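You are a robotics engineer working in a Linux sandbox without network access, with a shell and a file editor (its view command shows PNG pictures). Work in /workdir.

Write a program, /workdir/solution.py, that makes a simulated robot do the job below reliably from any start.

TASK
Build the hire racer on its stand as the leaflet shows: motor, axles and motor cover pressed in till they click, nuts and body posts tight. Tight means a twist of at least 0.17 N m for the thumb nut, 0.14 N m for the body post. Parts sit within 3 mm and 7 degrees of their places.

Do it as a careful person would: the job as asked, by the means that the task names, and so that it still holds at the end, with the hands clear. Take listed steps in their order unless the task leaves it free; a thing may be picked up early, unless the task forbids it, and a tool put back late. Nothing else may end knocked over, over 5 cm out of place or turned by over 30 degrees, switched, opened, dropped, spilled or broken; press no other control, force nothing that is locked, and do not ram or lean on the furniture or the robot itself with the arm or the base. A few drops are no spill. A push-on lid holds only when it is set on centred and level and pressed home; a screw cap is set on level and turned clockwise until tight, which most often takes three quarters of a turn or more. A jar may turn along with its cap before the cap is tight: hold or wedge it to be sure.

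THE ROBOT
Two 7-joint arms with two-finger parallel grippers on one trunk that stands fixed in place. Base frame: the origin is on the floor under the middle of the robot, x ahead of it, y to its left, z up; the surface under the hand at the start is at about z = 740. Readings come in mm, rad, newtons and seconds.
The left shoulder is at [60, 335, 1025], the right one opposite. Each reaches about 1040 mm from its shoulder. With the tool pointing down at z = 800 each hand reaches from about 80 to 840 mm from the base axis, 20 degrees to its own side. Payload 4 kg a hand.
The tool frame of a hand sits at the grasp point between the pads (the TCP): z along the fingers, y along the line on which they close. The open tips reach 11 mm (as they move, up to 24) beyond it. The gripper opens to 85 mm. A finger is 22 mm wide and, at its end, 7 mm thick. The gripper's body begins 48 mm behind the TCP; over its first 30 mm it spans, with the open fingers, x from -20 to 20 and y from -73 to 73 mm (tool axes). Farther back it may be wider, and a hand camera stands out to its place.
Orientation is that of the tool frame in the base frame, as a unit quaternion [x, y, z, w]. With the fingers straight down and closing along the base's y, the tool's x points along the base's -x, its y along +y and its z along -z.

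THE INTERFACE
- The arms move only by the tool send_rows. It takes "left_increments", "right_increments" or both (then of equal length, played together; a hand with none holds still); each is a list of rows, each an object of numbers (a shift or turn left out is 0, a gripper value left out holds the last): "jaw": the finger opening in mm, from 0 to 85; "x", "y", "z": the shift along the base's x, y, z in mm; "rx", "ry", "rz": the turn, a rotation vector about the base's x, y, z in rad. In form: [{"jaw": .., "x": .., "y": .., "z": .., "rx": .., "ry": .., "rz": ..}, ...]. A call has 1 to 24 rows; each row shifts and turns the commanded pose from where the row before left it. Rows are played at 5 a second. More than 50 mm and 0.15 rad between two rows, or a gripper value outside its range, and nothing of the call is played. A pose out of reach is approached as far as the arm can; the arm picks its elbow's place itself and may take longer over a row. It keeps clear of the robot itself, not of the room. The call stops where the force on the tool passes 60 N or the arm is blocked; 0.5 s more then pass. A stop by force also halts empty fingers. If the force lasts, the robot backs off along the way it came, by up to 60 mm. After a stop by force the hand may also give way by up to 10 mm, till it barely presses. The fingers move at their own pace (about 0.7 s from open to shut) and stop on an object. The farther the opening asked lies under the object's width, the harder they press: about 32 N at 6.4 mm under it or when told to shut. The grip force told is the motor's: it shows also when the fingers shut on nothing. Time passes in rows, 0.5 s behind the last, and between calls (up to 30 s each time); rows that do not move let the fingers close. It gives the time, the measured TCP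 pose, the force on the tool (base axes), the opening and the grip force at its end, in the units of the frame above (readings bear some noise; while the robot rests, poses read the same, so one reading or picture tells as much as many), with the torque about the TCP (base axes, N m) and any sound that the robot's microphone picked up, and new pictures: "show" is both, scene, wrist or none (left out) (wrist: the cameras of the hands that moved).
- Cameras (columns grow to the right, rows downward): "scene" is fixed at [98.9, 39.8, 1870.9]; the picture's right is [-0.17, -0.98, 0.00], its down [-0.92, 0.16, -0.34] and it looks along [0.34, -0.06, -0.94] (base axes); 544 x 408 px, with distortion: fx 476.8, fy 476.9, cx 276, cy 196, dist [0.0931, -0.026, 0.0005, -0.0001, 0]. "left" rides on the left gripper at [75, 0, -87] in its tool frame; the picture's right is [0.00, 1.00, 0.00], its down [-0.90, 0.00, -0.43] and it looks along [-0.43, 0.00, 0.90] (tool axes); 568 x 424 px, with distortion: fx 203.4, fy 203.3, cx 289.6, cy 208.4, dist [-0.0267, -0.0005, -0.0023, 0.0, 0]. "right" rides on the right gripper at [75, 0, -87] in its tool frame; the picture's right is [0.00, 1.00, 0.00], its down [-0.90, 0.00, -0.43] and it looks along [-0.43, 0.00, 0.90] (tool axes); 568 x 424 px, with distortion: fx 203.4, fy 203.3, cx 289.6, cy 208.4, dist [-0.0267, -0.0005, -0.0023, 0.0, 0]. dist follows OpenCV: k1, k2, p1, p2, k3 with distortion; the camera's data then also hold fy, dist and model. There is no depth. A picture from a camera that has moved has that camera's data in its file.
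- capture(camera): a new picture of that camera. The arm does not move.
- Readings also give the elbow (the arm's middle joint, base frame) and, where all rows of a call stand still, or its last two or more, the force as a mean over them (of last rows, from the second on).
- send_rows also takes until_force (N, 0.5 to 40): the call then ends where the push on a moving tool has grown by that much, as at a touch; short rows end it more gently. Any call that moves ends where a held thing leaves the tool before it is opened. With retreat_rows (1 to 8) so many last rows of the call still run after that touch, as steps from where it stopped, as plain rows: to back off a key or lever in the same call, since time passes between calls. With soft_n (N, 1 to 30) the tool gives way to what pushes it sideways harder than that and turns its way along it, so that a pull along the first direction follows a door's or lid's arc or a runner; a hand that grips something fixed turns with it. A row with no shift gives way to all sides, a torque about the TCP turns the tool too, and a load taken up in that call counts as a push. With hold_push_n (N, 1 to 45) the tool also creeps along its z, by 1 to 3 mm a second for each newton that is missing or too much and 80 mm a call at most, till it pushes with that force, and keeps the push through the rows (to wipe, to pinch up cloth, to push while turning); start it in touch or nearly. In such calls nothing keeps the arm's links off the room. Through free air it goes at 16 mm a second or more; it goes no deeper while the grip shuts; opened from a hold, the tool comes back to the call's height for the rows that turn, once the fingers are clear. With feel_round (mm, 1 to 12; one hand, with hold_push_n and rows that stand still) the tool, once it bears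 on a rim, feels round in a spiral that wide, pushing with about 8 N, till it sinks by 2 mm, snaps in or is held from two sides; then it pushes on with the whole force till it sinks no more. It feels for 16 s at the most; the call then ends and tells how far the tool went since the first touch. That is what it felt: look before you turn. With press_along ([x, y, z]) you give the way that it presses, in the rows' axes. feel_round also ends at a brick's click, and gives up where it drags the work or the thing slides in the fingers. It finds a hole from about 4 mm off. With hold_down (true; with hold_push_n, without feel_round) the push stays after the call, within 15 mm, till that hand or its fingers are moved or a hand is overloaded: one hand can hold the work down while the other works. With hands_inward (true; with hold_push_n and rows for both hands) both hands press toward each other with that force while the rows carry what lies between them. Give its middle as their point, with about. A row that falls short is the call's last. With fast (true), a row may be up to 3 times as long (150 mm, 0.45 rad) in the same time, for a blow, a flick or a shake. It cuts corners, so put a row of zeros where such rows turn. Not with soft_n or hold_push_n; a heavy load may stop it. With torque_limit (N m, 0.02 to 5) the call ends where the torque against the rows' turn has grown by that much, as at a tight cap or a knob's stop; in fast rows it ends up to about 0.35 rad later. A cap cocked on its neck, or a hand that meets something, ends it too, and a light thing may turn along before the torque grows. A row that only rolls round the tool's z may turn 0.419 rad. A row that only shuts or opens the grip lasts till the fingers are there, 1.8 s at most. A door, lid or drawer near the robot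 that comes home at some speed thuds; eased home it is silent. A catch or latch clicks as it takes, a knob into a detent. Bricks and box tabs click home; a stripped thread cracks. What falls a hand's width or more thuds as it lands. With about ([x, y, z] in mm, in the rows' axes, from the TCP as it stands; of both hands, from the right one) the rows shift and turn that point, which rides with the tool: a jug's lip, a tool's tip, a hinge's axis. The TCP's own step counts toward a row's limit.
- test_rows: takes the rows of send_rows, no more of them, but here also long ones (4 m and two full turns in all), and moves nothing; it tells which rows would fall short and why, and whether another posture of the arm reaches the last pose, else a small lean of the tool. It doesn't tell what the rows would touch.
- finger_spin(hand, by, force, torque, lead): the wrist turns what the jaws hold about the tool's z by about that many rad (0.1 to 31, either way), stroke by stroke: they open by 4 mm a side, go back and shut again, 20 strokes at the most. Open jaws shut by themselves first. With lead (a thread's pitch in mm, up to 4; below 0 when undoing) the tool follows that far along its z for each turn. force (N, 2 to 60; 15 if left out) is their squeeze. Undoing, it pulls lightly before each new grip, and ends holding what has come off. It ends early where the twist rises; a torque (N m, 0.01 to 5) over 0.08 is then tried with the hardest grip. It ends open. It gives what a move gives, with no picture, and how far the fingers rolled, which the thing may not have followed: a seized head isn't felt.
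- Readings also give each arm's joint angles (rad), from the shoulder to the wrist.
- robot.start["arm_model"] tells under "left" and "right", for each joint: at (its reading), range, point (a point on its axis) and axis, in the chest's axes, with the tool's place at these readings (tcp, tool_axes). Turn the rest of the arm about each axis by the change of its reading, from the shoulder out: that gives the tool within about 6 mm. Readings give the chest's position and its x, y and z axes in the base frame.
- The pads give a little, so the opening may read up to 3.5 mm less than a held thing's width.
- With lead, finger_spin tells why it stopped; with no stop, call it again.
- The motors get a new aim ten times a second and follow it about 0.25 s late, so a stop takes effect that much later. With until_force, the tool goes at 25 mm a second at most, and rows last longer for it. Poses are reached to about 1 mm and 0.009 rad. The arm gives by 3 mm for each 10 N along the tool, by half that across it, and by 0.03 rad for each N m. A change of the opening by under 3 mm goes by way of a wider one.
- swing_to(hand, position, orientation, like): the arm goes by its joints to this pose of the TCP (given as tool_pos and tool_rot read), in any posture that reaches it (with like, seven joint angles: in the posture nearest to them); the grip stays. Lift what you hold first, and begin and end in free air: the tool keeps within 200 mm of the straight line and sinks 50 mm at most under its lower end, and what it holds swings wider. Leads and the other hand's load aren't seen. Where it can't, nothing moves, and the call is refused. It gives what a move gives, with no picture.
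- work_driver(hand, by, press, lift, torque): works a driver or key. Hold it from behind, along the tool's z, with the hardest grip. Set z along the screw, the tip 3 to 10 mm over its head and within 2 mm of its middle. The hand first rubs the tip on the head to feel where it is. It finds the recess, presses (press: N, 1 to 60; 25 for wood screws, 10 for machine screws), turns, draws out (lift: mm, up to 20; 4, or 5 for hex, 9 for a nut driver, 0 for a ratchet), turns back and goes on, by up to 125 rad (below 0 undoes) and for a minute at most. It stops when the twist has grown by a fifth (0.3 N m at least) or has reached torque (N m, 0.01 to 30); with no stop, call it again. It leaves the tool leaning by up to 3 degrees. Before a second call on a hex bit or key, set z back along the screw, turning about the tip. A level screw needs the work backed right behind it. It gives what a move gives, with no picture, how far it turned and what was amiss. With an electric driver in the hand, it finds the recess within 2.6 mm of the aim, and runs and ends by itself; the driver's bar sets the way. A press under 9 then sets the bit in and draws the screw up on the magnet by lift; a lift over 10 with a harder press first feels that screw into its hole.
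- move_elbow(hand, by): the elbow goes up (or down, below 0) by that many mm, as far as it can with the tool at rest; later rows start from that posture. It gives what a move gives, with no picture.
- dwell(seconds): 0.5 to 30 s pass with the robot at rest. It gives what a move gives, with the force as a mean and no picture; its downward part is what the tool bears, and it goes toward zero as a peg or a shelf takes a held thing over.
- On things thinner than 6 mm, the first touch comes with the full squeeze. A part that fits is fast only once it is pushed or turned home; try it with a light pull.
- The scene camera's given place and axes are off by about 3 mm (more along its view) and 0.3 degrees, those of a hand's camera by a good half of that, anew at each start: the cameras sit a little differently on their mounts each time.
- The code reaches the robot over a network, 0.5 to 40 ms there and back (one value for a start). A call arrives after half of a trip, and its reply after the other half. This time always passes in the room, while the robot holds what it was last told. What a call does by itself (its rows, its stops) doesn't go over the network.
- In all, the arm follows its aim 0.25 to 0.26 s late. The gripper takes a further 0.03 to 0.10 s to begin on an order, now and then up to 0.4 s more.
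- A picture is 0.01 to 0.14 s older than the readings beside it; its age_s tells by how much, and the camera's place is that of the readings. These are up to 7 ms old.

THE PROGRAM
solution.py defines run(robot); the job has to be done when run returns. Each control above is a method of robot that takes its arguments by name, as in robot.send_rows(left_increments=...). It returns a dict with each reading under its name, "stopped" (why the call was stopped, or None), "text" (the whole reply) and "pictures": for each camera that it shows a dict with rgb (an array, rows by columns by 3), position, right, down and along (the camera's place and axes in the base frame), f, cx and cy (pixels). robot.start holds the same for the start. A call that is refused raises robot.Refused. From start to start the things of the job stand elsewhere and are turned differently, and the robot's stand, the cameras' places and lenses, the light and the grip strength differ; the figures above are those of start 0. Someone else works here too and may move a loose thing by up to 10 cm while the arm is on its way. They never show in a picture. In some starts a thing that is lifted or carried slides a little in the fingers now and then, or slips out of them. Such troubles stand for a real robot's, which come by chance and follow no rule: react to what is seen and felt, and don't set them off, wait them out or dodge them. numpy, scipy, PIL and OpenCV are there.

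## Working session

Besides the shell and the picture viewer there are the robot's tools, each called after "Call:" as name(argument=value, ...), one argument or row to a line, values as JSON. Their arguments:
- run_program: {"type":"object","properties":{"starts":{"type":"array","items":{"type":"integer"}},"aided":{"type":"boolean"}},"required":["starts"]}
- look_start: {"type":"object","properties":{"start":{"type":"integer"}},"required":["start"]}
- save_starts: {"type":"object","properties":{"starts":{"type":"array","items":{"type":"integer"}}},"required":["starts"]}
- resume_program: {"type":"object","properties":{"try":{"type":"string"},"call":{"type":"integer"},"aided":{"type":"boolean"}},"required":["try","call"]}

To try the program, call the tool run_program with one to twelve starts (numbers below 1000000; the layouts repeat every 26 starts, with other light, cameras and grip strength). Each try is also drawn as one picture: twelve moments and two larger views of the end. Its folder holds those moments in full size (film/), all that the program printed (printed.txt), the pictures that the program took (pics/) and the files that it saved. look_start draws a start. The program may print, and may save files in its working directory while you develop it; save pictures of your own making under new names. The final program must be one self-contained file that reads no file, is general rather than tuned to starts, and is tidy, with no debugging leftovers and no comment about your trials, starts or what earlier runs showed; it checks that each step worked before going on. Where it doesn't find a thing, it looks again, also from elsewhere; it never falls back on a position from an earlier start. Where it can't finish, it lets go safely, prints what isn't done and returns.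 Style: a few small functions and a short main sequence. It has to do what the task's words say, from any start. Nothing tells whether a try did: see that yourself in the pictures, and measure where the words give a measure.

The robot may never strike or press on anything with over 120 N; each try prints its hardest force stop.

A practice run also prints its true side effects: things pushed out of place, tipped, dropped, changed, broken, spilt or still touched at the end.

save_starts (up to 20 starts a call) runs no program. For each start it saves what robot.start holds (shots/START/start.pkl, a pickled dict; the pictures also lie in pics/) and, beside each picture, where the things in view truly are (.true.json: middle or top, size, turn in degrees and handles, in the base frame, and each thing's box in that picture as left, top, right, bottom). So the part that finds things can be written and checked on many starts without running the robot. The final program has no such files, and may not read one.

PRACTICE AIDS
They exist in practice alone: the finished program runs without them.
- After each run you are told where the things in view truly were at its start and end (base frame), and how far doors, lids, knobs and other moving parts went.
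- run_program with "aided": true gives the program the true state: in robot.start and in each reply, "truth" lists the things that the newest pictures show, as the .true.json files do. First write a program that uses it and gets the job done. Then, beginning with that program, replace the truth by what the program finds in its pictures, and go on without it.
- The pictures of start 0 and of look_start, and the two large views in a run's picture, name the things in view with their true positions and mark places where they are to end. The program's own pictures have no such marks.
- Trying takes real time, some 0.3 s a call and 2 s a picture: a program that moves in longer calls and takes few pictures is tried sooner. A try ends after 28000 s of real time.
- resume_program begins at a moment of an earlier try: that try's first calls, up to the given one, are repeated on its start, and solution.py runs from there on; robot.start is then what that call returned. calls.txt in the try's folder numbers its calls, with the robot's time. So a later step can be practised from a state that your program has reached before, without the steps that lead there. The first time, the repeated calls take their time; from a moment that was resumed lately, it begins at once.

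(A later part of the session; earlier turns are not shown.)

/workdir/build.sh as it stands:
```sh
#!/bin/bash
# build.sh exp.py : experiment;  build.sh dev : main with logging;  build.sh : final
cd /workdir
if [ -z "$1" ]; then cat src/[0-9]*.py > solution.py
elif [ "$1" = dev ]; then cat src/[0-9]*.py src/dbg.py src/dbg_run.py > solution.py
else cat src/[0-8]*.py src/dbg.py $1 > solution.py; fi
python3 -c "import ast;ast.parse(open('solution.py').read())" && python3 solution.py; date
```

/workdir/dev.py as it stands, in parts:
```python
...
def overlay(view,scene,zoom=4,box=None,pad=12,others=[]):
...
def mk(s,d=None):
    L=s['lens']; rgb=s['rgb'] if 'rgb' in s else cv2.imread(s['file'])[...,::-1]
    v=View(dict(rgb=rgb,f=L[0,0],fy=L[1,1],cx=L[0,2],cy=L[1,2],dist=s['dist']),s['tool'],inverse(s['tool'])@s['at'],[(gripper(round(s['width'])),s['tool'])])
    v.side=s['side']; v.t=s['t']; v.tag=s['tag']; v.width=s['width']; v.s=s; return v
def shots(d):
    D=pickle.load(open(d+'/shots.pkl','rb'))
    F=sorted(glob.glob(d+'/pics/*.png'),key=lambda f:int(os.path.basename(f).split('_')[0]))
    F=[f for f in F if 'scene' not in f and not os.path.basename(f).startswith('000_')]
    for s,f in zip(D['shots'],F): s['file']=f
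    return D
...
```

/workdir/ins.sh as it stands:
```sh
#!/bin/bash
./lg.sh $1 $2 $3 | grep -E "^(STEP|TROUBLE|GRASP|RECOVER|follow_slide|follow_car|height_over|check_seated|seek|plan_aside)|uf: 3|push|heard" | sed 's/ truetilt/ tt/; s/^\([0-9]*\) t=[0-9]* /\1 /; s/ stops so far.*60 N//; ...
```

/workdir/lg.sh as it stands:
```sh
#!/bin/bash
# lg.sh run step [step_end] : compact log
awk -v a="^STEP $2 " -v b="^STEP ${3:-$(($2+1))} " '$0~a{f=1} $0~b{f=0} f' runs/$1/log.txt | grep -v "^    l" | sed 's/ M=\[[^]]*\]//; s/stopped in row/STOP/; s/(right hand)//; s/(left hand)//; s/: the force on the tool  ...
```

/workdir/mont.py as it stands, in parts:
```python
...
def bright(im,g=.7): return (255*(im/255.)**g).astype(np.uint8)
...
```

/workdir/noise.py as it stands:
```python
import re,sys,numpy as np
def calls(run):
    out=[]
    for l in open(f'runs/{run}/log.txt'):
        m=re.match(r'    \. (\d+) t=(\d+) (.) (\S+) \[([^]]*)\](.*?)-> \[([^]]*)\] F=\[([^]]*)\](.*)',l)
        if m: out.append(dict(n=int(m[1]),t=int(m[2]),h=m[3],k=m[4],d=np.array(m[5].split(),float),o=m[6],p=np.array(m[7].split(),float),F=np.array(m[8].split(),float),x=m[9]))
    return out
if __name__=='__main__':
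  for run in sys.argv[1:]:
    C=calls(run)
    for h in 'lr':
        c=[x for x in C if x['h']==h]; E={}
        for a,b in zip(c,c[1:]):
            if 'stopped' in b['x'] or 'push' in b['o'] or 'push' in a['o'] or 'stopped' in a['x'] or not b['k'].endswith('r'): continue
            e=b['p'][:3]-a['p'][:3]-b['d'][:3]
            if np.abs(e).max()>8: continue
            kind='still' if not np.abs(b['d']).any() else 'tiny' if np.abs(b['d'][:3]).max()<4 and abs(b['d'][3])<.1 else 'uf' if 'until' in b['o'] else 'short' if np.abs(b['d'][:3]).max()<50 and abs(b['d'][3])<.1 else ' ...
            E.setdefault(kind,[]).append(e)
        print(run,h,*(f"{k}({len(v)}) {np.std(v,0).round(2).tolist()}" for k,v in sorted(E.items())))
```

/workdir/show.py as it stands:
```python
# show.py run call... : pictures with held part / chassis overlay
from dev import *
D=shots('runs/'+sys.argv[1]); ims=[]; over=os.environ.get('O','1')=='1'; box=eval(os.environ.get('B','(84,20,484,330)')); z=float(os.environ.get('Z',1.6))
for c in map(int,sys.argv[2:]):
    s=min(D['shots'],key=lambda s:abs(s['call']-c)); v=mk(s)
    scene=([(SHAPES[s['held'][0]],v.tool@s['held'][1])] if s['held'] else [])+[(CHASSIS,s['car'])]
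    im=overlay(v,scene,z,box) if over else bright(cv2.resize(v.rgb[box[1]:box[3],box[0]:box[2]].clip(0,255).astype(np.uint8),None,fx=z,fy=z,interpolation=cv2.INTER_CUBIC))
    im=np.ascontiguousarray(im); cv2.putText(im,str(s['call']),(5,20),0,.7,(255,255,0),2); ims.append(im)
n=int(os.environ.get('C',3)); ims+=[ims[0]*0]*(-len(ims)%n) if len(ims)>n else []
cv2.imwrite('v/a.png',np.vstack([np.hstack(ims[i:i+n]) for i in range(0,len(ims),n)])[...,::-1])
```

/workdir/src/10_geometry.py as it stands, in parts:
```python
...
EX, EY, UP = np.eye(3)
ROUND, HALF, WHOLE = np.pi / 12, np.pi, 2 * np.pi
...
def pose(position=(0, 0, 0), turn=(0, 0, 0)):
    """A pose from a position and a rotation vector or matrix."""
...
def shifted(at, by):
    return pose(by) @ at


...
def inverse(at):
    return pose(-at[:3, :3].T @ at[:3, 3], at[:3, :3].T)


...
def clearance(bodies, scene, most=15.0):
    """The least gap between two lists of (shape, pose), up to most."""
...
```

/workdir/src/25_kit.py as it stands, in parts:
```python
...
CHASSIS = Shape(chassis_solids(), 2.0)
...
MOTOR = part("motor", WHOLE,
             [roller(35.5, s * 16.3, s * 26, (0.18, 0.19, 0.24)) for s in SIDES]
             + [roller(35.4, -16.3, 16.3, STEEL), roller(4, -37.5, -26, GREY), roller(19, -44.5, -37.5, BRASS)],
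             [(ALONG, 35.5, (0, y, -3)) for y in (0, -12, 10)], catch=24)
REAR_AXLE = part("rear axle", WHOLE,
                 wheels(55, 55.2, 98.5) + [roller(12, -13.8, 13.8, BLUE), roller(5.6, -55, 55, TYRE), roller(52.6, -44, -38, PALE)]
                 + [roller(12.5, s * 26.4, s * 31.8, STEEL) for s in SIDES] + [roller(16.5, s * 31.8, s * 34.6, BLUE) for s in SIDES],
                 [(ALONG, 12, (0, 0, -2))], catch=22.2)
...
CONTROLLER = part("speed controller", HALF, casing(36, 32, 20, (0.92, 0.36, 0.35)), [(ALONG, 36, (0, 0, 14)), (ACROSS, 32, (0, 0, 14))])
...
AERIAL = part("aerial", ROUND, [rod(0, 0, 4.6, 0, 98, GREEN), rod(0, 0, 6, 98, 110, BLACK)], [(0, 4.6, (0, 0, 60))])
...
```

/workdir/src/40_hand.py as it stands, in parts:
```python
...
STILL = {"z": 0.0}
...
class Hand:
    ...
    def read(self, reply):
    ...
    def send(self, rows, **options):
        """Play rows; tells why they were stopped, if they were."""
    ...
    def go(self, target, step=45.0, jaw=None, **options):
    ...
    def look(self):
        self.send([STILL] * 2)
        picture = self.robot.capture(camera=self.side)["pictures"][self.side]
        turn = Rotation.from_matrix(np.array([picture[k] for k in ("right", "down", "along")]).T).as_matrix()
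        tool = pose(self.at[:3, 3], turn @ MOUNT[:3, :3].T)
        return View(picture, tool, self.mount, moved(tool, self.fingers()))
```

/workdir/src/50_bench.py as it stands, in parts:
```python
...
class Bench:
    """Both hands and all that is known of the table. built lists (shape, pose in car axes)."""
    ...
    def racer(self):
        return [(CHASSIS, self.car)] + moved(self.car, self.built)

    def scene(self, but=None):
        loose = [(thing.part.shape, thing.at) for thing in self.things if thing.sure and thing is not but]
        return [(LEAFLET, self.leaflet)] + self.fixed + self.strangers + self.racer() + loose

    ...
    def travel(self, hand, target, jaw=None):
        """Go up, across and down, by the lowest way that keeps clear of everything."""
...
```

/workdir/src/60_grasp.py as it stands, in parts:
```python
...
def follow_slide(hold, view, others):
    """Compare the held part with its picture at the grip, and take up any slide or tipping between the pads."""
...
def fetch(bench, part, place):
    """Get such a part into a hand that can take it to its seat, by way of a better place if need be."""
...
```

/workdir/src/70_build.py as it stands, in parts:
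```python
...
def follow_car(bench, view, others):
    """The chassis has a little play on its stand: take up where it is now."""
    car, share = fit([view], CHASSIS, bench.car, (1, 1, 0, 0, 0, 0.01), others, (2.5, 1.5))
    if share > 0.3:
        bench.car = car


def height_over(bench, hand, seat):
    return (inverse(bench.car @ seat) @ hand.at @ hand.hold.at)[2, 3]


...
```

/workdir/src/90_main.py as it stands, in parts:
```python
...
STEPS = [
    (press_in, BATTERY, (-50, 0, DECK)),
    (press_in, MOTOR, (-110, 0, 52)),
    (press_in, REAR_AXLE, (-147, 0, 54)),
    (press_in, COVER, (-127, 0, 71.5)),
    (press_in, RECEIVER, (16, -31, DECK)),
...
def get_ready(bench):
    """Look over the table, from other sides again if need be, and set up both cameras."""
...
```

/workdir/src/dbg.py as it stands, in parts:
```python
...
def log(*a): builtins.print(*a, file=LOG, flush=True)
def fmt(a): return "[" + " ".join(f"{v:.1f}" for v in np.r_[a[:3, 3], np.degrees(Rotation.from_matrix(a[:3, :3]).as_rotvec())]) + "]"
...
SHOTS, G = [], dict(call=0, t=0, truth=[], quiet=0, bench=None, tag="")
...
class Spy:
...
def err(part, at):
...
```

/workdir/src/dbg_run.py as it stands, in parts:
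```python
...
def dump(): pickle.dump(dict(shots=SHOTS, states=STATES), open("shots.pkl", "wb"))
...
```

```bash
cd /workdir; f(){ ./lg.sh $1 $2 | grep -v "^fit" | grep -B$4 -A$5 -m1 "$3" | cut -c1-165; }; f 018_start65 7 "TROUBLE" 9 3; ./lg.sh 018_start65 7 | grep seek; echo; f 018_start65 16 TROUBLE 8 3;  ./lg.sh 018_start65 16 | grep -E "seek|GRASP"; echo; f 018_start66 2 TROUBLE 14 3; echo; f 018_start66 16 TROUBLE 12 1
```

```text
429 t=537 l 1r [6.9 -19.9 -32.6 0.0] [36.0] -> [553.6 223.1 812.3 -179.5 0.3] F=[1.0 0.9 -0.3] w=36.0 g=0.2 
430 t=538 l 1r [-3.8 1.7 -6.0 0.0] -> [548.6 225.2 806.4 -179.5 0.4] F=[-0.2 0.0 0.6] w=36.0 g=0.1 
431 t=540 l 7r [0.6 -0.2 -30.0 0.0] {uf: 5} -> [546.5 225.9 775.1 -179.5 0.4] F=[0.1 0.8 0.0] w=36.0 g=0.1 
432 t=540 l 1r [3.3 -1.1 1.2 0.0] -> [549.7 225.3 777.4 -179.5 0.4] F=[-0.1 1.3 -0.6] w=36.0 g=0.1 
433 t=542 l 1r [0 0 0 0] [0.0] -> [549.6 225.1 777.7 -179.5 0.4] F=[0.4 0.6 -0.2] w=19.8 g=22.1 
434 t=542 l 2r [0 0 0.0 0] -> [549.6 225.1 777.7 -179.5 0.4] F=[0.0 -0.2 0.3] w=19.8 g=22.3 
436 t=544 l 7r [-0.1 0.0 30.8 -0.0] {uf: 10} -> [548.2 224.2 808.4 -179.5 0.4] F=[0.6 0.7 -0.2] w=19.4 g=0.0 
pick_up: width 19.4 marks 105
437 t=546 l 2r [-0.9 -0.6 69.8 0.0] -> [548.9 226.3 857.2 -179.4 0.5] F=[-0.3 -0.4 1.1] w=0.0 g=17.6 STOP 2 : the held thing left the tool; the commanded pose is now
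TROUBLE t=546 call 437: the servo slipped from the fingers
RECOVER servo
438 t=547 l 1r [0 0 0 0] [16.0] -> [547.7 226.6 854.6 -179.4 0.3] F=[-0.9 -1.0 -0.2] w=16.0 g=0.0 
439 t=548 l 4r [-0.0 0.3 50.0 0.0] -> [548.2 226.5 904.6 -179.4 0.4] F=[-0.4 -0.2 0.1] w=16.0 g=0.1 
seek: servo [548.0 223.8 740.0 0.0 0.0 90.0] err=[0.0 -0.2 0.0] yaw 0.0 truetilt 0

788 t=1205 r 2r [-0.1 -0.3 -64.2 -0.0] -> [420.9 -487.0 799.4 45.0 0.3] F=[0.4 0.6 0.9] w=35.4 g=0.0 
789 t=1207 r 7r [1.1 0.6 -30.6 -0.0] {uf: 5} -> [422.2 -486.3 769.4 45.0 0.3] F=[-0.5 -1.2 -0.2] w=35.4 g=0.1 
790 t=1208 r 1r [0 0 0 0] [0.0] -> [422.3 -486.4 769.7 45.0 0.4] F=[0.0 0.3 0.7] w=20.0 g=21.9 
791 t=1209 r 2r [0 0 0.0 0] -> [422.3 -486.4 769.7 45.0 0.4] F=[0.2 1.3 0.1] w=20.0 g=21.4 
793 t=1211 r 7r [0.2 -0.0 30.6 0.0] {uf: 10} -> [424.2 -486.2 799.4 45.0 0.4] F=[0.0 -1.4 0.7] w=20.0 g=21.7 
pick_up: width 20.0 marks 116
794 t=1212 r 2r [1.3 0.1 70.2 0.0] -> [425.4 -483.2 867.9 45.0 0.6] F=[0.8 0.7 0.6] w=20.0 g=21.9 
795 t=1215 r 24r [8.2 337.3 1.0 3.23] -> [427.1 -323.6 868.9 132.4 0.6] F=[-0.1 0.2 0.3] w=0.0 g=17.2 heard: thud | STOP 13 : the held thing left the tool; the comma
TROUBLE t=1215 call 795: the body post slipped from the fingers
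RECOVER body post
796 t=1216 r 1r [0 0 0 0] [16.0] -> [427.1 -325.5 868.7 132.1 0.7] F=[-0.2 0.6 -0.2] w=15.9 g=0.0 
797 t=1217 r 4r [0.6 0.1 50.0 0.0] -> [427.0 -325.6 918.1 132.2 0.5] F=[0.3 -0.4 0.1] w=15.9 g=0.1 
GRASP right tool [422.0 -486.4 768.8 45.0 0.0] wrist -2.0 w 19.4 open 35.4 end [440.6 149.1 793.0 0.0 0.0 74.6]
GRASP right tool [599.7 -352.6 768.8 180.0 0.0] wrist 0.0 w 19.4 open 35.4 end [440.6 149.1 793.0 0.0 0.0 59.6]

confirm: True body post [519.3 -290.8 740.0 0.0 0.0 0.0] err=[0.3 0.2 0.0] yaw 0.0 truetilt 0
plan_aside: right tool [519.3 -290.8 768.8 135.0 0.0] wrist -0.9 w 19.4 open 35.4 end [550.0 125.0 740.0 0.0 0.0 45.1]
GRASP right tool [519.3 -290.8 768.8 135.0 0.0] wrist -0.9 w 19.4 open 35.4 end [550.0 125.0 740.0 0.0 0.0 45.1]
220 t=306 r 1r [-0.9 0.2 24.9 -0.0] -> [523.4 -269.0 863.4 134.7 0.1] F=[0.5 -0.8 0.1] w=34.7 g=0.1 
221 t=307 r 1r [-5.4 -21.6 -0.1 0.0] [35.4] -> [519.2 -289.8 862.8 134.7 0.1] F=[-0.2 0.4 -0.6] w=34.7 g=0.0 
222 t=308 r 2r [0.0 -0.3 -64.2 0.0] -> [520.9 -291.9 799.8 135.2 0.1] F=[0.2 0.8 0.9] w=34.7 g=0.1 
223 t=309 r 1r [-1.6 1.1 -1.0 -0.0] -> [518.6 -290.2 798.5 134.7 0.0] F=[-0.7 0.4 0.5] w=34.7 g=0.1 
224 t=310 r 6r [0.3 -0.3 -29.8 0.0] {uf: 5} -> [518.4 -290.6 768.0 134.7 0.1] F=[-0.1 0.3 -1.2] w=34.7 g=0.0 
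225 t=311 r 1r [0 0 0 0] [0.0] -> [518.3 -290.6 767.9 134.7 0.1] F=[0.3 1.0 0.6] w=19.9 g=29.3 
226 t=312 r 2r [0 0 0.0 0] -> [518.3 -290.6 768.0 134.7 0.1] F=[0.1 0.0 0.4] w=19.9 g=28.5 
228 t=314 r 6r [-0.7 0.1 29.4 -0.0] {uf: 10} -> [518.2 -289.6 798.3 134.7 0.1] F=[-0.4 -0.6 0.8] w=19.9 g=28.7 
pick_up: width 19.9 marks 86
229 t=315 r 2r [-0.1 0.7 69.9 0.0] -> [517.7 -288.8 869.7 134.7 0.0] F=[-0.1 -0.8 -0.3] w=19.9 g=29.4 
230 t=317 r 10r [31.5 413.8 -1.7 0.79] -> [539.4 16.1 865.9 168.3 0.3] F=[-2.7 3.4 -0.1] w=0.0 g=23.6 heard: thud | STOP 9 : the held thing left the tool; the comman
TROUBLE t=317 call 230: the body post slipped from the fingers
RECOVER body post
231 t=319 r 1r [0 0 0 0] [16.0] -> [539.1 16.2 865.7 168.3 0.4] F=[0.5 0.9 -0.1] w=15.7 g=0.2 
232 t=322 r 21r [21.5 305.3 46.0 0.59] -> [553.1 185.7 891.6 -173.2 0.5] F=[1.0 -0.6 -0.5] w=15.7 g=0.1 right hand out of reach approached as far as the arm can: row

728 t=1140 l 12r [-191.7 450.5 129.6 0.45] -> [370.3 481.3 1000.0 -154.9 0.4] F=[-0.2 0.2 0.3] w=46.7 g=0.0 
729 t=1144 r 8r [216.4 96.7 -161.0 0.56] [35.4] -> [590.0 -381.7 840.2 -173.4 45.0] F=[0.2 -0.6 -0.2] w=35.2 g=0.2 
730 t=1144 r 1r [-2.1 -1.3 -30.8 0.01] -> [586.6 -383.1 808.6 -172.9 45.1] F=[0.3 -0.1 -0.6] w=35.2 g=0.0 
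731 t=1145 r 2r [0 0 0.0 0] -> [586.8 -383.4 808.3 -172.9 45.1] F=[0.7 -0.4 0.5] w=35.2 g=0.0 
733 t=1146 r 1r [5.5 -39.6 0.4 -0.0] -> [590.9 -421.3 808.0 -172.8 45.1] F=[-0.2 -0.1 -0.4] w=35.2 g=0.1 
734 t=1147 r 2r [0 0 0.0 0] -> [590.8 -421.4 808.0 -172.9 45.1] F=[0.9 0.5 0.3] w=35.2 g=0.0 
736 t=1148 r 1r [-0.1 -0.1 0.0 -0.0] [85.0] -> [591.8 -422.9 808.0 -173.2 45.1] F=[-0.2 0.0 -0.5] w=85.3 g=0.1 
737 t=1152 r 18r [82.7 29.4 102.0 -2.21] -> [675.6 -394.8 910.3 59.7 0.4] F=[0.3 0.5 0.1] w=85.3 g=0.0 
738 t=1153 r 2r [0 0 0.0 0] -> [675.4 -394.5 910.3 59.9 0.4] F=[-0.3 0.9 0.3] w=85.3 g=0.0 
740 t=1157 r 15r [-1.6 2.1 -0.3 2.01] -> [673.7 -393.6 911.4 174.8 0.4] F=[0.9 -0.1 -0.1] w=85.3 g=0.0 
741 t=1158 r 2r [0 0 0.0 0] -> [673.7 -393.3 911.7 174.7 0.4] F=[0.0 -0.1 0.4] w=85.3 g=0.0 
743 t=1160 r 15r [0.3 0.9 -1.4 2.0] -> [672.6 -393.3 910.1 -155.3 0.5] F=[-0.4 -0.3 -0.2] w=85.3 g=0.1 right hand out of reach approached as far as the arm can: row 
TROUBLE t=1160 call 743: the right hand didnt get through: out of reach
RECOVER None
```

```bash
cd /workdir; grep -E "^    \. (7[2-4][0-9]|75[0-4]) " runs/018_start66/log.txt | grep -v " 2r \[0 0 0.0 0\]" | sed 's/ F=.*q7/ q7/; s/^ *\. //' | cut -c1-330 | sed -n 7,26p; grep -E "GRASP|seek" runs/018_start66/log.txt | grep -E "19.4|post" | cut -c1-170
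```

```text
728 t=1140 l 12r [-191.7 450.5 129.6 0.45]   -> [370.3 481.3 1000.0 -154.9 0.4] q7=0.22 
729 t=1144 r 8r [216.4 96.7 -161.0 0.56] [35.4]  -> [590.0 -381.7 840.2 -173.4 45.0] q7=1.11 
730 t=1144 r 1r [-2.1 -1.3 -30.8 0.01]   -> [586.6 -383.1 808.6 -172.9 45.1] q7=1.12 
733 t=1146 r 1r [5.5 -39.6 0.4 -0.0]   -> [590.9 -421.3 808.0 -172.8 45.1] q7=1.15 
736 t=1148 r 1r [-0.1 -0.1 0.0 -0.0] [85.0]  -> [591.8 -422.9 808.0 -173.2 45.1] q7=1.14 
737 t=1152 r 18r [82.7 29.4 102.0 -2.21]   -> [675.6 -394.8 910.3 59.7 0.4] q7=0.83 
740 t=1157 r 15r [-1.6 2.1 -0.3 2.01]   -> [673.7 -393.6 911.4 174.8 0.4] q7=2.69 
743 t=1160 r 15r [0.3 0.9 -1.4 2.0]   -> [672.6 -393.3 910.1 -155.3 0.5] q7=3.06 right hand out of reach approached as far as the arm can: row 5 (row 5: joint 7 at its end (1 is at the shoulder); short by 0.0 mm and 0.122 rad)
744 t=1161 r 1r [0 0 0 0] [85.0]  -> [672.7 -393.5 910.5 -155.4 0.3] q7=3.06 
745 t=1161 r 4r [0.2 -0.5 50.4 -0.0]   -> [672.4 -393.8 920.1 -155.4 0.3] q7=3.07 right hand out of reach approached as far as the arm can: row 1 (row 1: joint 7 at its end (1 is at the shoulder); short by 4.0 mm and 0.0 rad)
746 t=1162 r 1r [0.0 0.0 0.0 0.0] [85.0]  -> [672.5 -393.7 919.8 -155.4 0.3] q7=3.07 
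747 t=1165 r 14r [-132.4 409.6 -10.0 -1.8]   -> [539.8 15.3 910.8 101.2 0.3] q7=0.58 
750 t=1170 r 15r [0.2 0.6 -0.8 2.01]   -> [538.7 15.9 907.1 -143.5 0.5] q7=2.51 
751 t=1171 r 1r [1.3 -0.0 2.9 -0.01]   -> [540.3 15.6 909.4 -144.3 0.2] q7=2.50 
754 t=1173 r 15r [-0.1 0.1 0.3 2.0]   -> [540.4 16.1 911.3 -108.7 0.4] q7=3.06 right hand out of reach approached as far as the arm can: row 5 (row 5: joint 7 at its end (1 is at the shoulder); short by 0.0 mm and 0.052 rad)
  GRASP right tool [519.3 -290.8 768.8 135.0 0.0] wrist -0.9 w 19.4 open 35.4 end [550.0 125.0 740.0 0.0 0.0 45.1]
```

```bash
cd /workdir; for s in 65 76; do ./lg.sh 018_start$s 20 | grep -v "^fit.*\(seen\|chassis\)" | grep -v " 2r \[0 0 0.0 0\]" | sed 's/ stops so far.*60 N//' | awk '/GRASP/{f=1} f{print} /^seek/{if(f)exit}' | cut -c1-150 | grep -v "^fit" | head -52; echo; done
```

```text
GRASP right tool [560.1 -243.9 827.4 105.0 0.8] wrist -1.5 w 4.6 open 20.6 end [512.6 60.5 773.0 0.0 0.0 -59.6]
959 t=1576 r 1r [-15.6 -13.4 0.6 -0.01] [20.6] -> [560.4 -241.8 899.7 104.5 0.2] F=[0.6 -0.3 0.8] w=20.3 g=0.1 
960 t=1576 r 1r [0.1 -1.1 -42.2 0.0] -> [562.8 -243.0 856.7 105.1 1.0] F=[0.4 -0.4 -0.7] w=20.3 g=0.0 
961 t=1577 r 1r [-2.2 -0.9 0.7 -0.0] -> [560.1 -243.3 858.1 105.1 0.8] F=[-0.6 -0.5 0.1] w=20.3 g=0.1 
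962 t=1579 r 7r [-0.2 -0.3 -30.4 -0.0] {uf: 5} -> [560.4 -243.3 827.7 105.1 0.8] F=[-0.2 -1.0 -0.7] w=20.3 g=0.1 
963 t=1580 r 1r [0 0 0 0] [0.0] -> [560.2 -243.3 827.7 105.1 1.0] F=[-0.2 0.5 0.4] w=4.9 g=19.4 
966 t=1583 r 7r [0.1 0.4 30.2 0.0] {uf: 10} -> [559.8 -242.8 857.9 105.1 0.8] F=[-0.4 -0.2 0.1] w=4.9 g=18.7 
pick_up: width 4.9 marks 29
967 t=1584 r 2r [-0.3 0.3 62.0 -0.0] -> [556.7 -242.8 922.9 105.1 0.8] F=[0.0 0.1 -1.0] w=4.9 g=19.6 
968 t=1587 r 7r [-44.5 303.7 -3.2 0.53] -> [512.2 62.4 917.3 135.1 0.2] F=[0.1 -0.1 0.5] w=4.9 g=18.9 
969 t=1588 r 1r [-0.0 -1.5 -26.6 0.01] -> [512.4 60.7 891.0 135.6 0.4] F=[0.0 0.1 -0.1] w=4.9 g=19.5 
follow_slide: moved [-1.1 -0.3 2.2 -0.3 1.1 0.0] err=[0.7 -0.6 2.5] yaw 0.0 truetilt 1
follow_car: [470.2 -0.4 740.0 0.0 0.0 90.4]
972 t=1590 r 2r [-0.1 -0.3 -15.3 -0.0] -> [513.9 59.5 874.9 135.6 1.3] F=[-0.1 0.0 -0.5] w=4.9 g=19.5 
973 t=1591 r 1r [-0.6 0.3 -3.8 -0.0] -> [513.9 59.2 870.8 135.6 1.3] F=[0.2 0.3 0.5] w=4.9 g=19.7 
974 t=1592 r 16r [-0.6 0.4 -23.8 -0.0] {uf: 3} -> [512.9 60.2 868.2 135.3 1.2] F=[-0.1 -1.0 0.4] w=4.9 g=19.1 STOP 5 
height_over: 17.7
height_over: 17.7
975 t=1594 r 5r [0.0 0.0 20.3 0.0] -> [512.9 59.8 889.2 135.3 1.2] F=[-0.1 0.4 0.4] w=4.9 g=19.2 
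976 t=1595 r 1r [-0.8 0.5 -0.3 0.0] -> [511.7 60.9 888.5 135.3 1.2] F=[0.1 0.4 -0.8] w=4.9 g=19.2 
follow_slide: moved [0.0 0.0 0.0 0.0 0.0 0.0] err=[0.4 -1.0 2.3] yaw 0.0 truetilt 0
follow_car: [470.2 -0.6 740.0 0.0 0.0 90.4]
979 t=1597 r 2r [1.0 -1.2 -13.0 0.0] -> [513.8 59.9 876.6 135.4 0.9] F=[0.5 -0.1 0.4] w=4.9 g=19.4 
980 t=1598 r 1r [-0.3 -0.1 -4.4 -0.0] -> [513.8 58.9 871.1 135.4 0.9] F=[0.0 -0.3 -0.1] w=4.9 g=18.9 
981 t=1599 r 16r [-0.3 0.2 -23.9 -0.0] {uf: 3} -> [513.7 59.4 868.6 135.4 0.9] F=[-0.7 -0.3 0.0] w=4.9 g=19.0 STOP 5 
height_over: 18.1
height_over: 18.1
982 t=1601 r 4r [0.0 0.0 19.9 0.0] -> [513.6 59.3 889.4 135.4 0.9] F=[-0.7 -0.9 -0.3] w=4.9 g=19.2 
983 t=1602 r 1r [-1.5 1.0 -0.4 -0.0] -> [512.1 60.3 889.3 135.4 0.9] F=[0.4 0.4 -0.3] w=4.9 g=18.5 
follow_slide: moved [0.0 0.0 0.0 0.0 0.0 0.0] err=[0.8 -0.3 1.9] yaw 0.0 truetilt 0
follow_car: [470.3 -0.6 740.0 0.0 0.0 90.4]
986 t=1604 r 2r [-0.8 0.9 -13.3 -0.0] -> [512.0 60.4 876.2 135.4 0.9] F=[0.5 0.3 -0.3] w=4.9 g=19.0 
987 t=1604 r 1r [-0.2 0.3 -4.2 -0.0] -> [511.7 60.5 871.9 135.4 0.9] F=[-0.2 -0.1 -0.1] w=4.9 g=19.3 
988 t=1606 r 17r [-0.1 0.2 -24.1 -0.0] {uf: 3} -> [511.9 60.4 868.5 135.3 1.1] F=[-0.3 -0.8 0.6] w=4.9 g=19.3 STOP 6 
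height_over: 18.0
height_over: 18.0
989 t=1608 r 5r [0.0 0.0 20.0 0.0] -> [511.9 59.9 888.3 135.3 1.0] F=[0.3 0.2 -0.4] w=4.9 g=19.2 
follow_slide: moved [0.0 0.0 0.0 0.0 0.0 0.0] err=[0.4 -0.6 2.4] yaw 0.0 truetilt 0
follow_car: [470.1 -0.5 740.0 0.0 0.0 90.3]
992 t=1610 r 2r [-0.7 -0.7 -12.9 0.0] -> [511.4 59.4 875.3 135.3 1.0] F=[0.0 1.0 -0.5] w=4.9 g=19.3 
993 t=1610 r 1r [-0.1 0.0 -3.9 0.0] -> [510.2 59.3 870.7 135.3 1.0] F=[0.2 -0.1 0.3] w=4.9 g=19.2 
994 t=1612 r 16r [0.3 0.1 -23.7 0.0] {uf: 3} -> [510.4 60.0 869.4 135.2 1.2] F=[-0.1 0.2 1.3] w=4.9 g=19.2 STOP 5 
height_over: 18.9
height_over: 18.9
995 t=1613 r 4r [0.0 0.0 19.1 0.0] -> [510.9 60.2 888.3 135.2 1.1] F=[0.2 -0.2 0.3] w=4.9 g=19.3 
996 t=1614 r 1r [1.4 0.2 0.1 0.0] -> [512.3 61.4 888.6 135.3 1.3] F=[-0.7 0.2 -0.6] w=4.9 g=19.0 
follow_slide: moved [0.0 0.0 0.0 0.0 0.0 0.0] err=[0.7 -0.4 1.8] yaw 0.0 truetilt 1
follow_car: [470.0 -0.5 740.0 0.0 0.0 90.4]
999 t=1616 r 2r [0.7 0.5 -13.0 0.0] -> [512.9 61.4 875.6 135.2 1.1] F=[-0.8 0.5 0.0] w=4.9 g=18.8 
1000 t=1616 r 1r [-0.0 -0.1 -4.0 0.0] -> [511.6 60.8 871.1 135.7 1.2] F=[-1.0 -1.0 -0.5] w=4.9 g=19.5 
1001 t=1618 r 16r [0.4 0.1 -23.9 -0.0] {uf: 3} -> [512.6 60.4 868.1 135.7 1.2] F=[-0.1 0.2 -1.2] w=4.9 g=19.6 STOP 5 
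height_over: 17.6

GRASP right tool [737.3 -177.7 827.0 178.5 11.5] wrist -0.3 w 4.6 open 20.6 end [612.1 110.3 773.0 0.0 0.0 -60.5]
1084 t=1654 r 1r [-0.1 -0.1 6.7 0.0] -> [719.4 -152.4 901.4 163.4 10.9] F=[-0.5 -0.2 0.4] w=20.7 g=0.1
1085 t=1655 r 2r [12.1 -25.2 -0.3 0.26] [20.6] -> [730.9 -177.1 899.7 178.5 11.3] F=[-0.1 -0.8 0.2] w=20.7 g=0.2
1086 t=1656 r 1r [0.1 -0.2 -44.2 -0.0] -> [730.2 -178.5 856.7 178.5 11.3] F=[0.4 -1.7 -1.7] w=20.7 g=0.2
1087 t=1658 r 7r [6.4 0.3 -29.5 -0.0] {uf: 5} -> [736.0 -178.1 826.8 178.5 11.4] F=[-0.3 -0.4 0.3] w=20.7 g=0.0
1088 t=1659 r 1r [0 0 0 0] [0.0] -> [736.3 -177.9 827.3 178.5 11.4] F=[0.5 0.7 0.3] w=4.8 g=24.3
1091 t=1662 r 7r [-0.5 0.0 30.4 0.0] {uf: 10} -> [736.4 -178.1 856.6 178.5 11.4] F=[0.3 -0.2 -0.3] w=4.8 g=23.3
pick_up: width 4.8 marks 5
1092 t=1663 r 1r [0.0 -0.2 37.2 0.0] -> [736.4 -179.6 893.1 178.5 11.4] F=[0.5 -0.9 -0.5] w=4.8 g=24.0
1093 t=1665 r 7r [-128.6 286.4 0.3 0.54] -> [605.0 109.3 894.3 -150.3 11.6] F=[-0.2 -0.2 -0.6] w=4.8 g=24.6
1094 t=1666 r 1r [2.8 -1.5 -4.0 -0.0] -> [608.3 106.5 889.3 -150.4 11.6] F=[-0.7 0.3 0.4] w=4.8 g=24.2
follow_slide: moved [-0.0 -1.3 1.7 -0.9 0.0 -0.0] err=[1.0 0.8 1.1] yaw 0.0 truetilt 1
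follow_car: [570.5 50.7 740.0 0.0 0.0 90.2]
1097 t=1668 r 2r [1.0 1.2 -14.3 0.01] -> [610.5 106.8 873.7 -149.9 12.7] F=[0.2 0.8 0.3] w=4.8 g=24.0
1098 t=1668 r 1r [-1.4 1.6 -2.2 0.0] -> [609.0 108.7 872.9 -149.8 12.7] F=[0.7 -0.1 0.6] w=4.8 g=23.9
1099 t=1670 r 17r [0.0 -0.2 -24.7 -0.0] {uf: 3} -> [609.5 109.0 866.9 -149.9 12.7] F=[0.6 -0.3 -0.3] w=4.8 g=23.9 | STOP 6 
height_over: 16.4
height_over: 16.4
1100 t=1672 r 5r [0.0 0.0 21.6 -0.0] -> [609.4 108.8 889.2 -149.9 12.8] F=[0.0 0.5 -0.3] w=4.8 g=24.4
1101 t=1672 r 1r [-0.4 -0.5 -0.3 0.0] -> [609.4 108.7 888.9 -149.9 12.7] F=[0.3 0.0 -0.4] w=4.8 g=24.2
follow_slide: moved [0.0 0.0 0.0 0.0 0.0 0.0] err=[0.6 0.2 1.3] yaw 0.0 truetilt 0
follow_car: [570.5 50.6 740.0 0.0 0.0 90.3]
1104 t=1674 r 2r [0.8 0.5 -12.9 0.0] -> [610.7 108.3 875.5 -149.9 12.7] F=[0.2 0.6 -0.3] w=4.8 g=24.4
1105 t=1675 r 1r [-0.2 0.2 -3.9 0.0] -> [609.9 109.1 872.0 -149.6 12.8] F=[0.1 -0.2 -0.3] w=4.8 g=24.2
1106 t=1677 r 17r [0.0 -0.0 -24.1 -0.0] {uf: 3} -> [609.7 108.8 867.2 -149.6 12.6] F=[-0.1 -0.3 -0.5] w=4.8 g=24.0 | STOP 7 
height_over: 16.7
height_over: 16.7
1107 t=1678 r 5r [0.0 0.0 21.3 0.0] -> [610.0 109.4 889.9 -149.6 12.8] F=[0.2 -0.2 -0.3] w=4.8 g=24.2
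1108 t=1679 r 1r [-0.9 -0.7 -0.7 -0.0] -> [609.1 108.4 889.4 -149.7 12.7] F=[0.1 0.3 -0.1] w=4.8 g=23.4
follow_slide: moved [0.0 0.0 0.0 0.0 0.0 0.0] err=[0.2 1.1 1.6] yaw 0.0 truetilt 0
follow_car: [570.6 50.9 740.0 0.0 0.0 90.3]
1111 t=1681 r 2r [-1.0 -0.3 -13.6 -0.0] -> [608.5 107.7 875.6 -149.6 12.7] F=[0.4 -0.3 -0.6] w=4.8 g=24.4
1112 t=1682 r 1r [-0.2 0.1 -4.1 -0.0] -> [607.8 107.3 870.9 -149.6 12.7] F=[0.1 -0.8 0.3] w=4.8 g=23.8
1113 t=1685 r 16r [0.1 0.3 -23.9 -0.0] {uf: 3} -> [608.3 108.3 851.8 -149.6 12.8] F=[1.7 0.5 0.1] w=4.8 g=24.3 | STOP 15 
height_over: 1.3
1114 t=1687 r 6r [0 0 0.0 0] {push: 6} -> [607.8 108.7 851.8 -149.7 13.0] F=[-0.1 -1.9 6.3] w=4.8 g=24.5
1115 t=1688 r 1r [0 0 0 0] [20.8] -> [607.7 108.7 851.8 -149.5 13.2] F=[-0.1 0.3 0.3] w=20.9 g=0.2
1116 t=1690 r 4r [-10.0 -5.6 48.7 0.0] -> [597.7 103.0 896.8 -149.6 12.7] F=[0.1 -0.1 -0.2] w=20.9 g=0.0
1117 t=1691 r 2r [0.0 0.0 49.4 0.0] -> [596.9 103.5 946.2 -149.6 12.7] F=[-0.5 0.2 -0.1] w=20.9 g=0.2
1118 t=1692 r 2r [-42.6 -48.6 0.0 -0.0] -> [553.6 53.6 945.7 -149.5 13.3] F=[0.5 -0.5 0.1] w=20.9 g=0.1
1119 t=1692 r 1r [1.1 1.1 -44.0 -0.0] -> [555.4 54.6 901.3 -149.6 12.9] F=[0.5 -0.1 -0.1] w=20.9 g=0.1
check_seated: None seat err=[2.3 0.1 -0.0] yaw 0.0 truetilt 2
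TROUBLE t=1693 call 1121: the aerial doesnt sit right
RECOVER None
1122 t=1694 r 1r [0 0 0 0] [36.9] -> [555.4 54.8 901.4 -149.6 12.9] F=[-0.3 -0.4 0.0] w=36.8 g=0.0
1123 t=1696 r 4r [-9.2 -5.6 48.7 0.0] -> [546.4 49.5 950.6 -149.6 13.0] F=[0.5 0.7 0.5] w=36.8 g=0.0
1124 t=1699 r 13r [-176.0 -529.2 49.7 -0.97] -> [369.7 -478.8 1001.2 154.9 0.1] F=[0.6 0.0 0.1] w=36.8 g=0.0
1125 t=1700 l 1r [0.0 0.0 0.0 -0.0] [85.0] -> [371.1 478.0 1000.6 -155.2 0.2] F=[-0.2 -0.9 0.7] w=85.3 g=0.0
1126 t=1703 l 10r [242.2 -366.8 -90.7 1.18] -> [615.3 110.2 906.5 -87.6 0.3] F=[0.8 0.0 -0.3] w=85.3 g=0.0
1127 t=1704 l 1r [-2.0 0.9 3.5 0.0] -> [612.2 111.8 910.5 -87.4 0.5] F=[-0.1 0.0 0.9] w=85.3 g=0.0
1130 t=1709 l 15r [0.5 -0.3 -0.2 -2.0] -> [610.1 112.8 912.9 157.7 0.2] F=[-0.3 0.1 0.6] w=85.3 g=0.1
1131 t=1709 l 1r [3.2 -1.7 -2.9 0.0] -> [613.7 111.1 909.8 158.4 0.3] F=[-0.6 0.3 0.8] w=85.3 g=0.0
```

```bash
cd /workdir; ./lg.sh 018_start65 20 | grep -v "^fit.*\(seen\|chassis\)" | grep -v " 2r \[0 0 0.0 0\]" | awk '/^100[7-9]/{f=1} f{print} /^seek/{if(f)exit}' | cut -c1-140 | grep -v "^fit" | grep -E "uf|TROUBLE|RECOVER|seek|height|follow_slide|\] \[" | head -20;  ./lg.sh 018_start76 20 | grep -E "^fit: aerial|seek" | sed -n 1,12p; python3 - <<'E'
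from dev import *
ims=[]
for run,c,box in (('018_start65',971,(230,60,350,330)),('018_start76',1110,(230,60,350,330)),('018_start76',1121,(200,60,380,330))):
    D=shots('runs/'+run); s=min(D['shots'],key=lambda s:abs(s['call']-c)); v=mk(s)
    sc=[(AERIAL.shape,v.tool@s['held'][1] if s['held'] else s['car']@pose((60,-43,33))),(CHASSIS,s['car'])]
    ims+=[bright(cv2.resize(v.rgb[box[1]:box[3],box[0]:box[2]].clip(0,255).astype(np.uint8),None,fx=2.3,fy=2.3,interpolation=cv2.INTER_CUBIC)),overlay(v,sc,2.3,box)]
cv2.imwrite('v/a.png',np.hstack(ims)[...,::-1])
E
```

```text
1008 t=1625 r 16r [-0.1 -0.2 -23.9 0.0] {uf: 3} -> [512.5 59.5 868.4 135.2 1.1] F=[0.3 0.2 -1.1] w=4.9 g=19.1 STOP 5 
height_over: 17.9
height_over: 17.9
follow_slide: moved [0.0 0.0 0.0 0.0 0.0 0.0] err=[1.0 -0.6 2.7] yaw 0.0 truetilt 0
1016 t=1632 r 16r [0.1 -0.0 -23.7 -0.0] {uf: 3} -> [510.4 62.0 870.5 135.6 1.3] F=[0.0 -0.9 0.1] w=4.9 g=19.5 STOP 3 
height_over: 20.0
height_over: 20.0
TROUBLE t=1633 call 1017: the aerial wont go in
RECOVER aerial
1018 t=1664 r 1r [0 0 0 0] [20.9] -> [510.3 62.0 887.7 135.6 1.3] F=[-0.3 0.0 -0.7] w=20.6 g=0.0 
1020 t=1667 r 1r [-0.5 0.1 0.1 0.0] [85.0] -> [508.8 63.0 937.4 135.6 1.3] F=[-0.3 0.3 0.0] w=85.3 g=0.1 
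seek: aerial [528.5 -23.4 743.0 -71.9 67.5 72.0] err=[14.0 -29.5 -84.9] yaw 0.0 truetilt 2
fit: aerial share 1.00 moved [2.0 2.7 0.0 -0.5 0.3 0.0]
fit: aerial share 0.00 moved [0.0 0.0 0.0 0.0 0.0 0.0]
seek: aerial [631.7 58.3 743.3 -73.1 67.0 72.7] err=[16.0 2.1 -84.9] yaw 0.0 truetilt 2
seek: aerial [530.9 18.6 743.0 -8.3 89.7 8.3] err=[-26.1 -82.3 -84.9] yaw 0.0 truetilt 2
seek: aerial [640.2 261.6 743.2 78.8 62.8 -78.6] err=[16.9 97.0 -84.9] yaw 0.0 truetilt 2
seek: aerial [524.1 10.0 743.0 1.7 89.9 -1.7] err=[-31.9 -103.2 -84.9] yaw 0.0 truetilt 2
seek: aerial [616.0 132.8 742.8 -72.1 67.1 72.4] err=[1.1 76.7 -84.9] yaw 0.0 truetilt 2
seek: aerial [568.7 44.7 742.6 -47.7 80.0 48.0] err=[-16.1 -18.0 -84.9] yaw 0.0 truetilt 2
```

View /workdir/v/a.png

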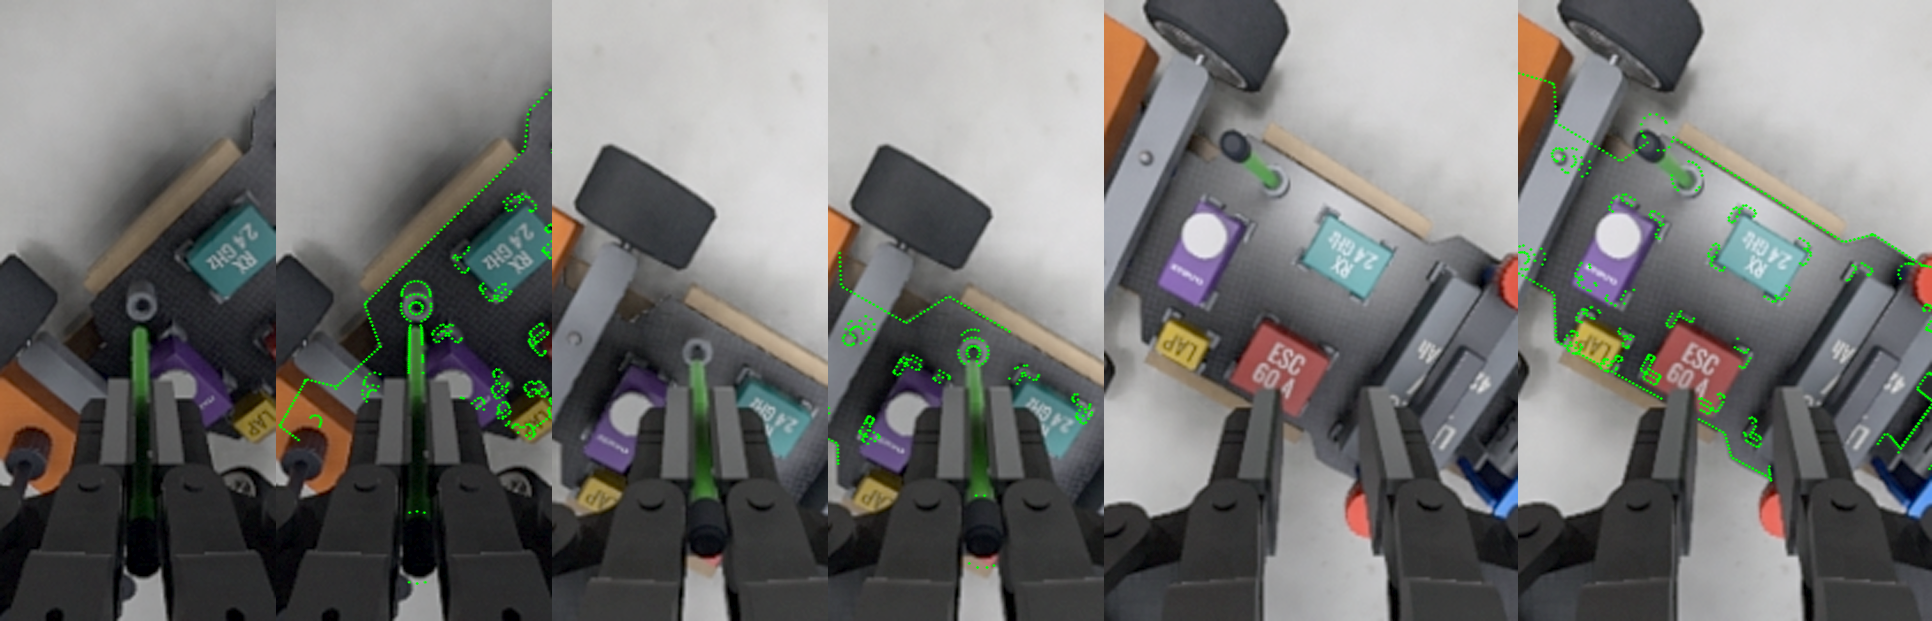

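```bash
cd /workdir
for s in 65 66 69 76; do for k in 0 1 2 3 4 5 6 7 8 9 10 14 15 16 18; do ./lg.sh 018_start$s $k | awk -v k=$k '/^height_over/{if($2!=p)printf "%s ",$2; p=$2} END{printf "| "}' | cut -c1-24 | tr -d '\n'; echo -n ";"; done; echo; done
cat > exp2.py <<'E'

def spiral(radius=3.0, pitch=1.0, step=0.6):
    angles = np.sqrt(4 * np.pi * np.arange(0, np.pi * radius ** 2 / pitch, step) / pitch)
    return pitch * angles[:, None] / WHOLE * np.c_[np.cos(angles), np.sin(angles)]

def run(robot):
    robot = Spy(robot); bench = G["bench"] = Bench(robot)
    exec(MAIN, globals())
    get_ready(bench)
    x = round(bench.car[0, 3] / 50) * 50, round(bench.car[1, 3] / 50) * 50
    part = PICK[x]; place = next(s[2] for s in STEPS if s[1] is part)
    hand, seat = fetch(bench, part, place)
    hold, shape = hand.hold, part.shape
    entry = next((height for height in range(50, 0, -1) if clearance([(shape, bench.car @ shifted(seat, UP * height))], bench.racer(), 3) < 3), 0)
    def aim(height, probe=(0, 0)): return bench.car @ shifted(seat, (*probe, height)) @ inverse(hold.at)
    def where(): return fmt(inverse(bench.car @ pose(place)) @ hand.at @ hold.at)
    offs = [(0, 1.8), (0, -1.8), (1.3, 1.3), (-1.3, -1.3), (-1.8, 0)]
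    trials = [("own", o, f) for o, f in zip(offs, (3, 3, 2, 2, 4))] + [("feel", o, 8) for o in offs]
    try:
      for kind, probe, force in trials:
        bench.travel(hand, aim(entry + 18))
        view = hand.look(); was = hold.at
        follow_slide(hold, view, bench.scene())
        follow_car(bench, view, [(shape, view.tool @ hold.at)] + [body for body in bench.scene() if body[0] is not CHASSIS])
        log(f"TRIAL {part.name} {kind} {probe} {force} slid {fmt(inverse(was) @ hold.at)} {err(part, view.tool @ hold.at)} car {fmt(bench.car)}")
        for height in (entry + 5, entry + 1): hand.go(aim(height, probe), 10)
        hand.go(aim(entry - 9, probe), 1.5, until_force=3)
        h0 = height_over(bench, hand, seat); log(f"  touch {where()}")
        if h0 > entry - 7.5:
            if kind == "own":
                D = np.diff(spiral(), axis=0)
                for k in range(0, len(D), 6):
                    hand.send([{"x": float(a), "y": float(b)} for a, b in D[k:k + 6]], hold_push_n=force, press_along=[0, 0, -1])
                    log(f"  at {where()}")
                    if height_over(bench, hand, seat) < h0 - 3: break
            else:
                hand.send([STILL] * 3, hold_push_n=force, feel_round=3, press_along=[0, 0, -1]); log(f"  at {where()}")
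        if any("snap" in s for s in hand.sounds): log("SNAPPED"); break
        hand.go(shifted(hand.at, UP * (entry + 18 - height_over(bench, hand, seat))), 5)
    except Exception: log(traceback.format_exc())
    dump_ = pickle.dump(dict(shots=SHOTS, states={}), open("shots.pkl", "wb"))
PICK = {(450, 0): CONTROLLER, (600, -50): MOTOR, (500, 0): AERIAL, (400, -50): REAR_AXLE}
E
python3 - <<'E'
s=open('/workdir/exp2.py').read()
s=s.replace('    exec(MAIN, globals())\n','')
open('/workdir/exp2.py','w').write(s)
E
sed -i 's/cat src\/\[0-8\]\*.py src\/dbg.py \$1/cat src\/[0-9]*.py src\/dbg.py $1/' build.sh; ./build.sh exp2.py
```

```text
1.0 | ;0.5 | ;7.5 | ;6.3 5.6 6.1 0.5 | ;4.2 | ;7.0 7.7 7.8 6.0 6.4 7.7 ;0.2 | ;5.8 6.8 0.4 | ;6.0 1.1 | ;4.3 3.0 | ;4.4 2.9 | ;14.1 13.7 0.5 | ;13.0 30.9 0.1 | ;10.0 2.7 | ;9.4 2.6 | ;
-0.1 | ;36.8 36.3 37.3 36.6 36.2;5.9 | ;4.7 5.7 5.5 6.0 1.0 | ;-0.1 | ;0.1 | ;6.8 7.2 -0.2 | ;-0.2 | ;1.2 | ;4.2 3.1 | ;4.0 3.3 | ;7.9 | ;| ;| ;| ;
7.3 7.1 0.2 | ;19.9 | ;22.0 7.8 20.6 8.0 20.4 0;| ;| ;| ;| ;| ;| ;| ;| ;| ;| ;| ;| ;
0.4 | ;37.4 37.3 10.2 9.9 37.8 ;20.6 -1.3 20.4 -0.1 15.1;0.2 | ;6.0 5.9 5.7 6.1 5.9 6.4 ;7.9 -0.2 | ;6.3 0.0 | ;0.1 | ;-0.1 | ;4.3 3.3 | ;4.1 3.0 | ;0.7 | ;21.1 -0.2 | ;4.0 2.6 | ;3.9 2.7 | ;
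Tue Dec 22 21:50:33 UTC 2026
```

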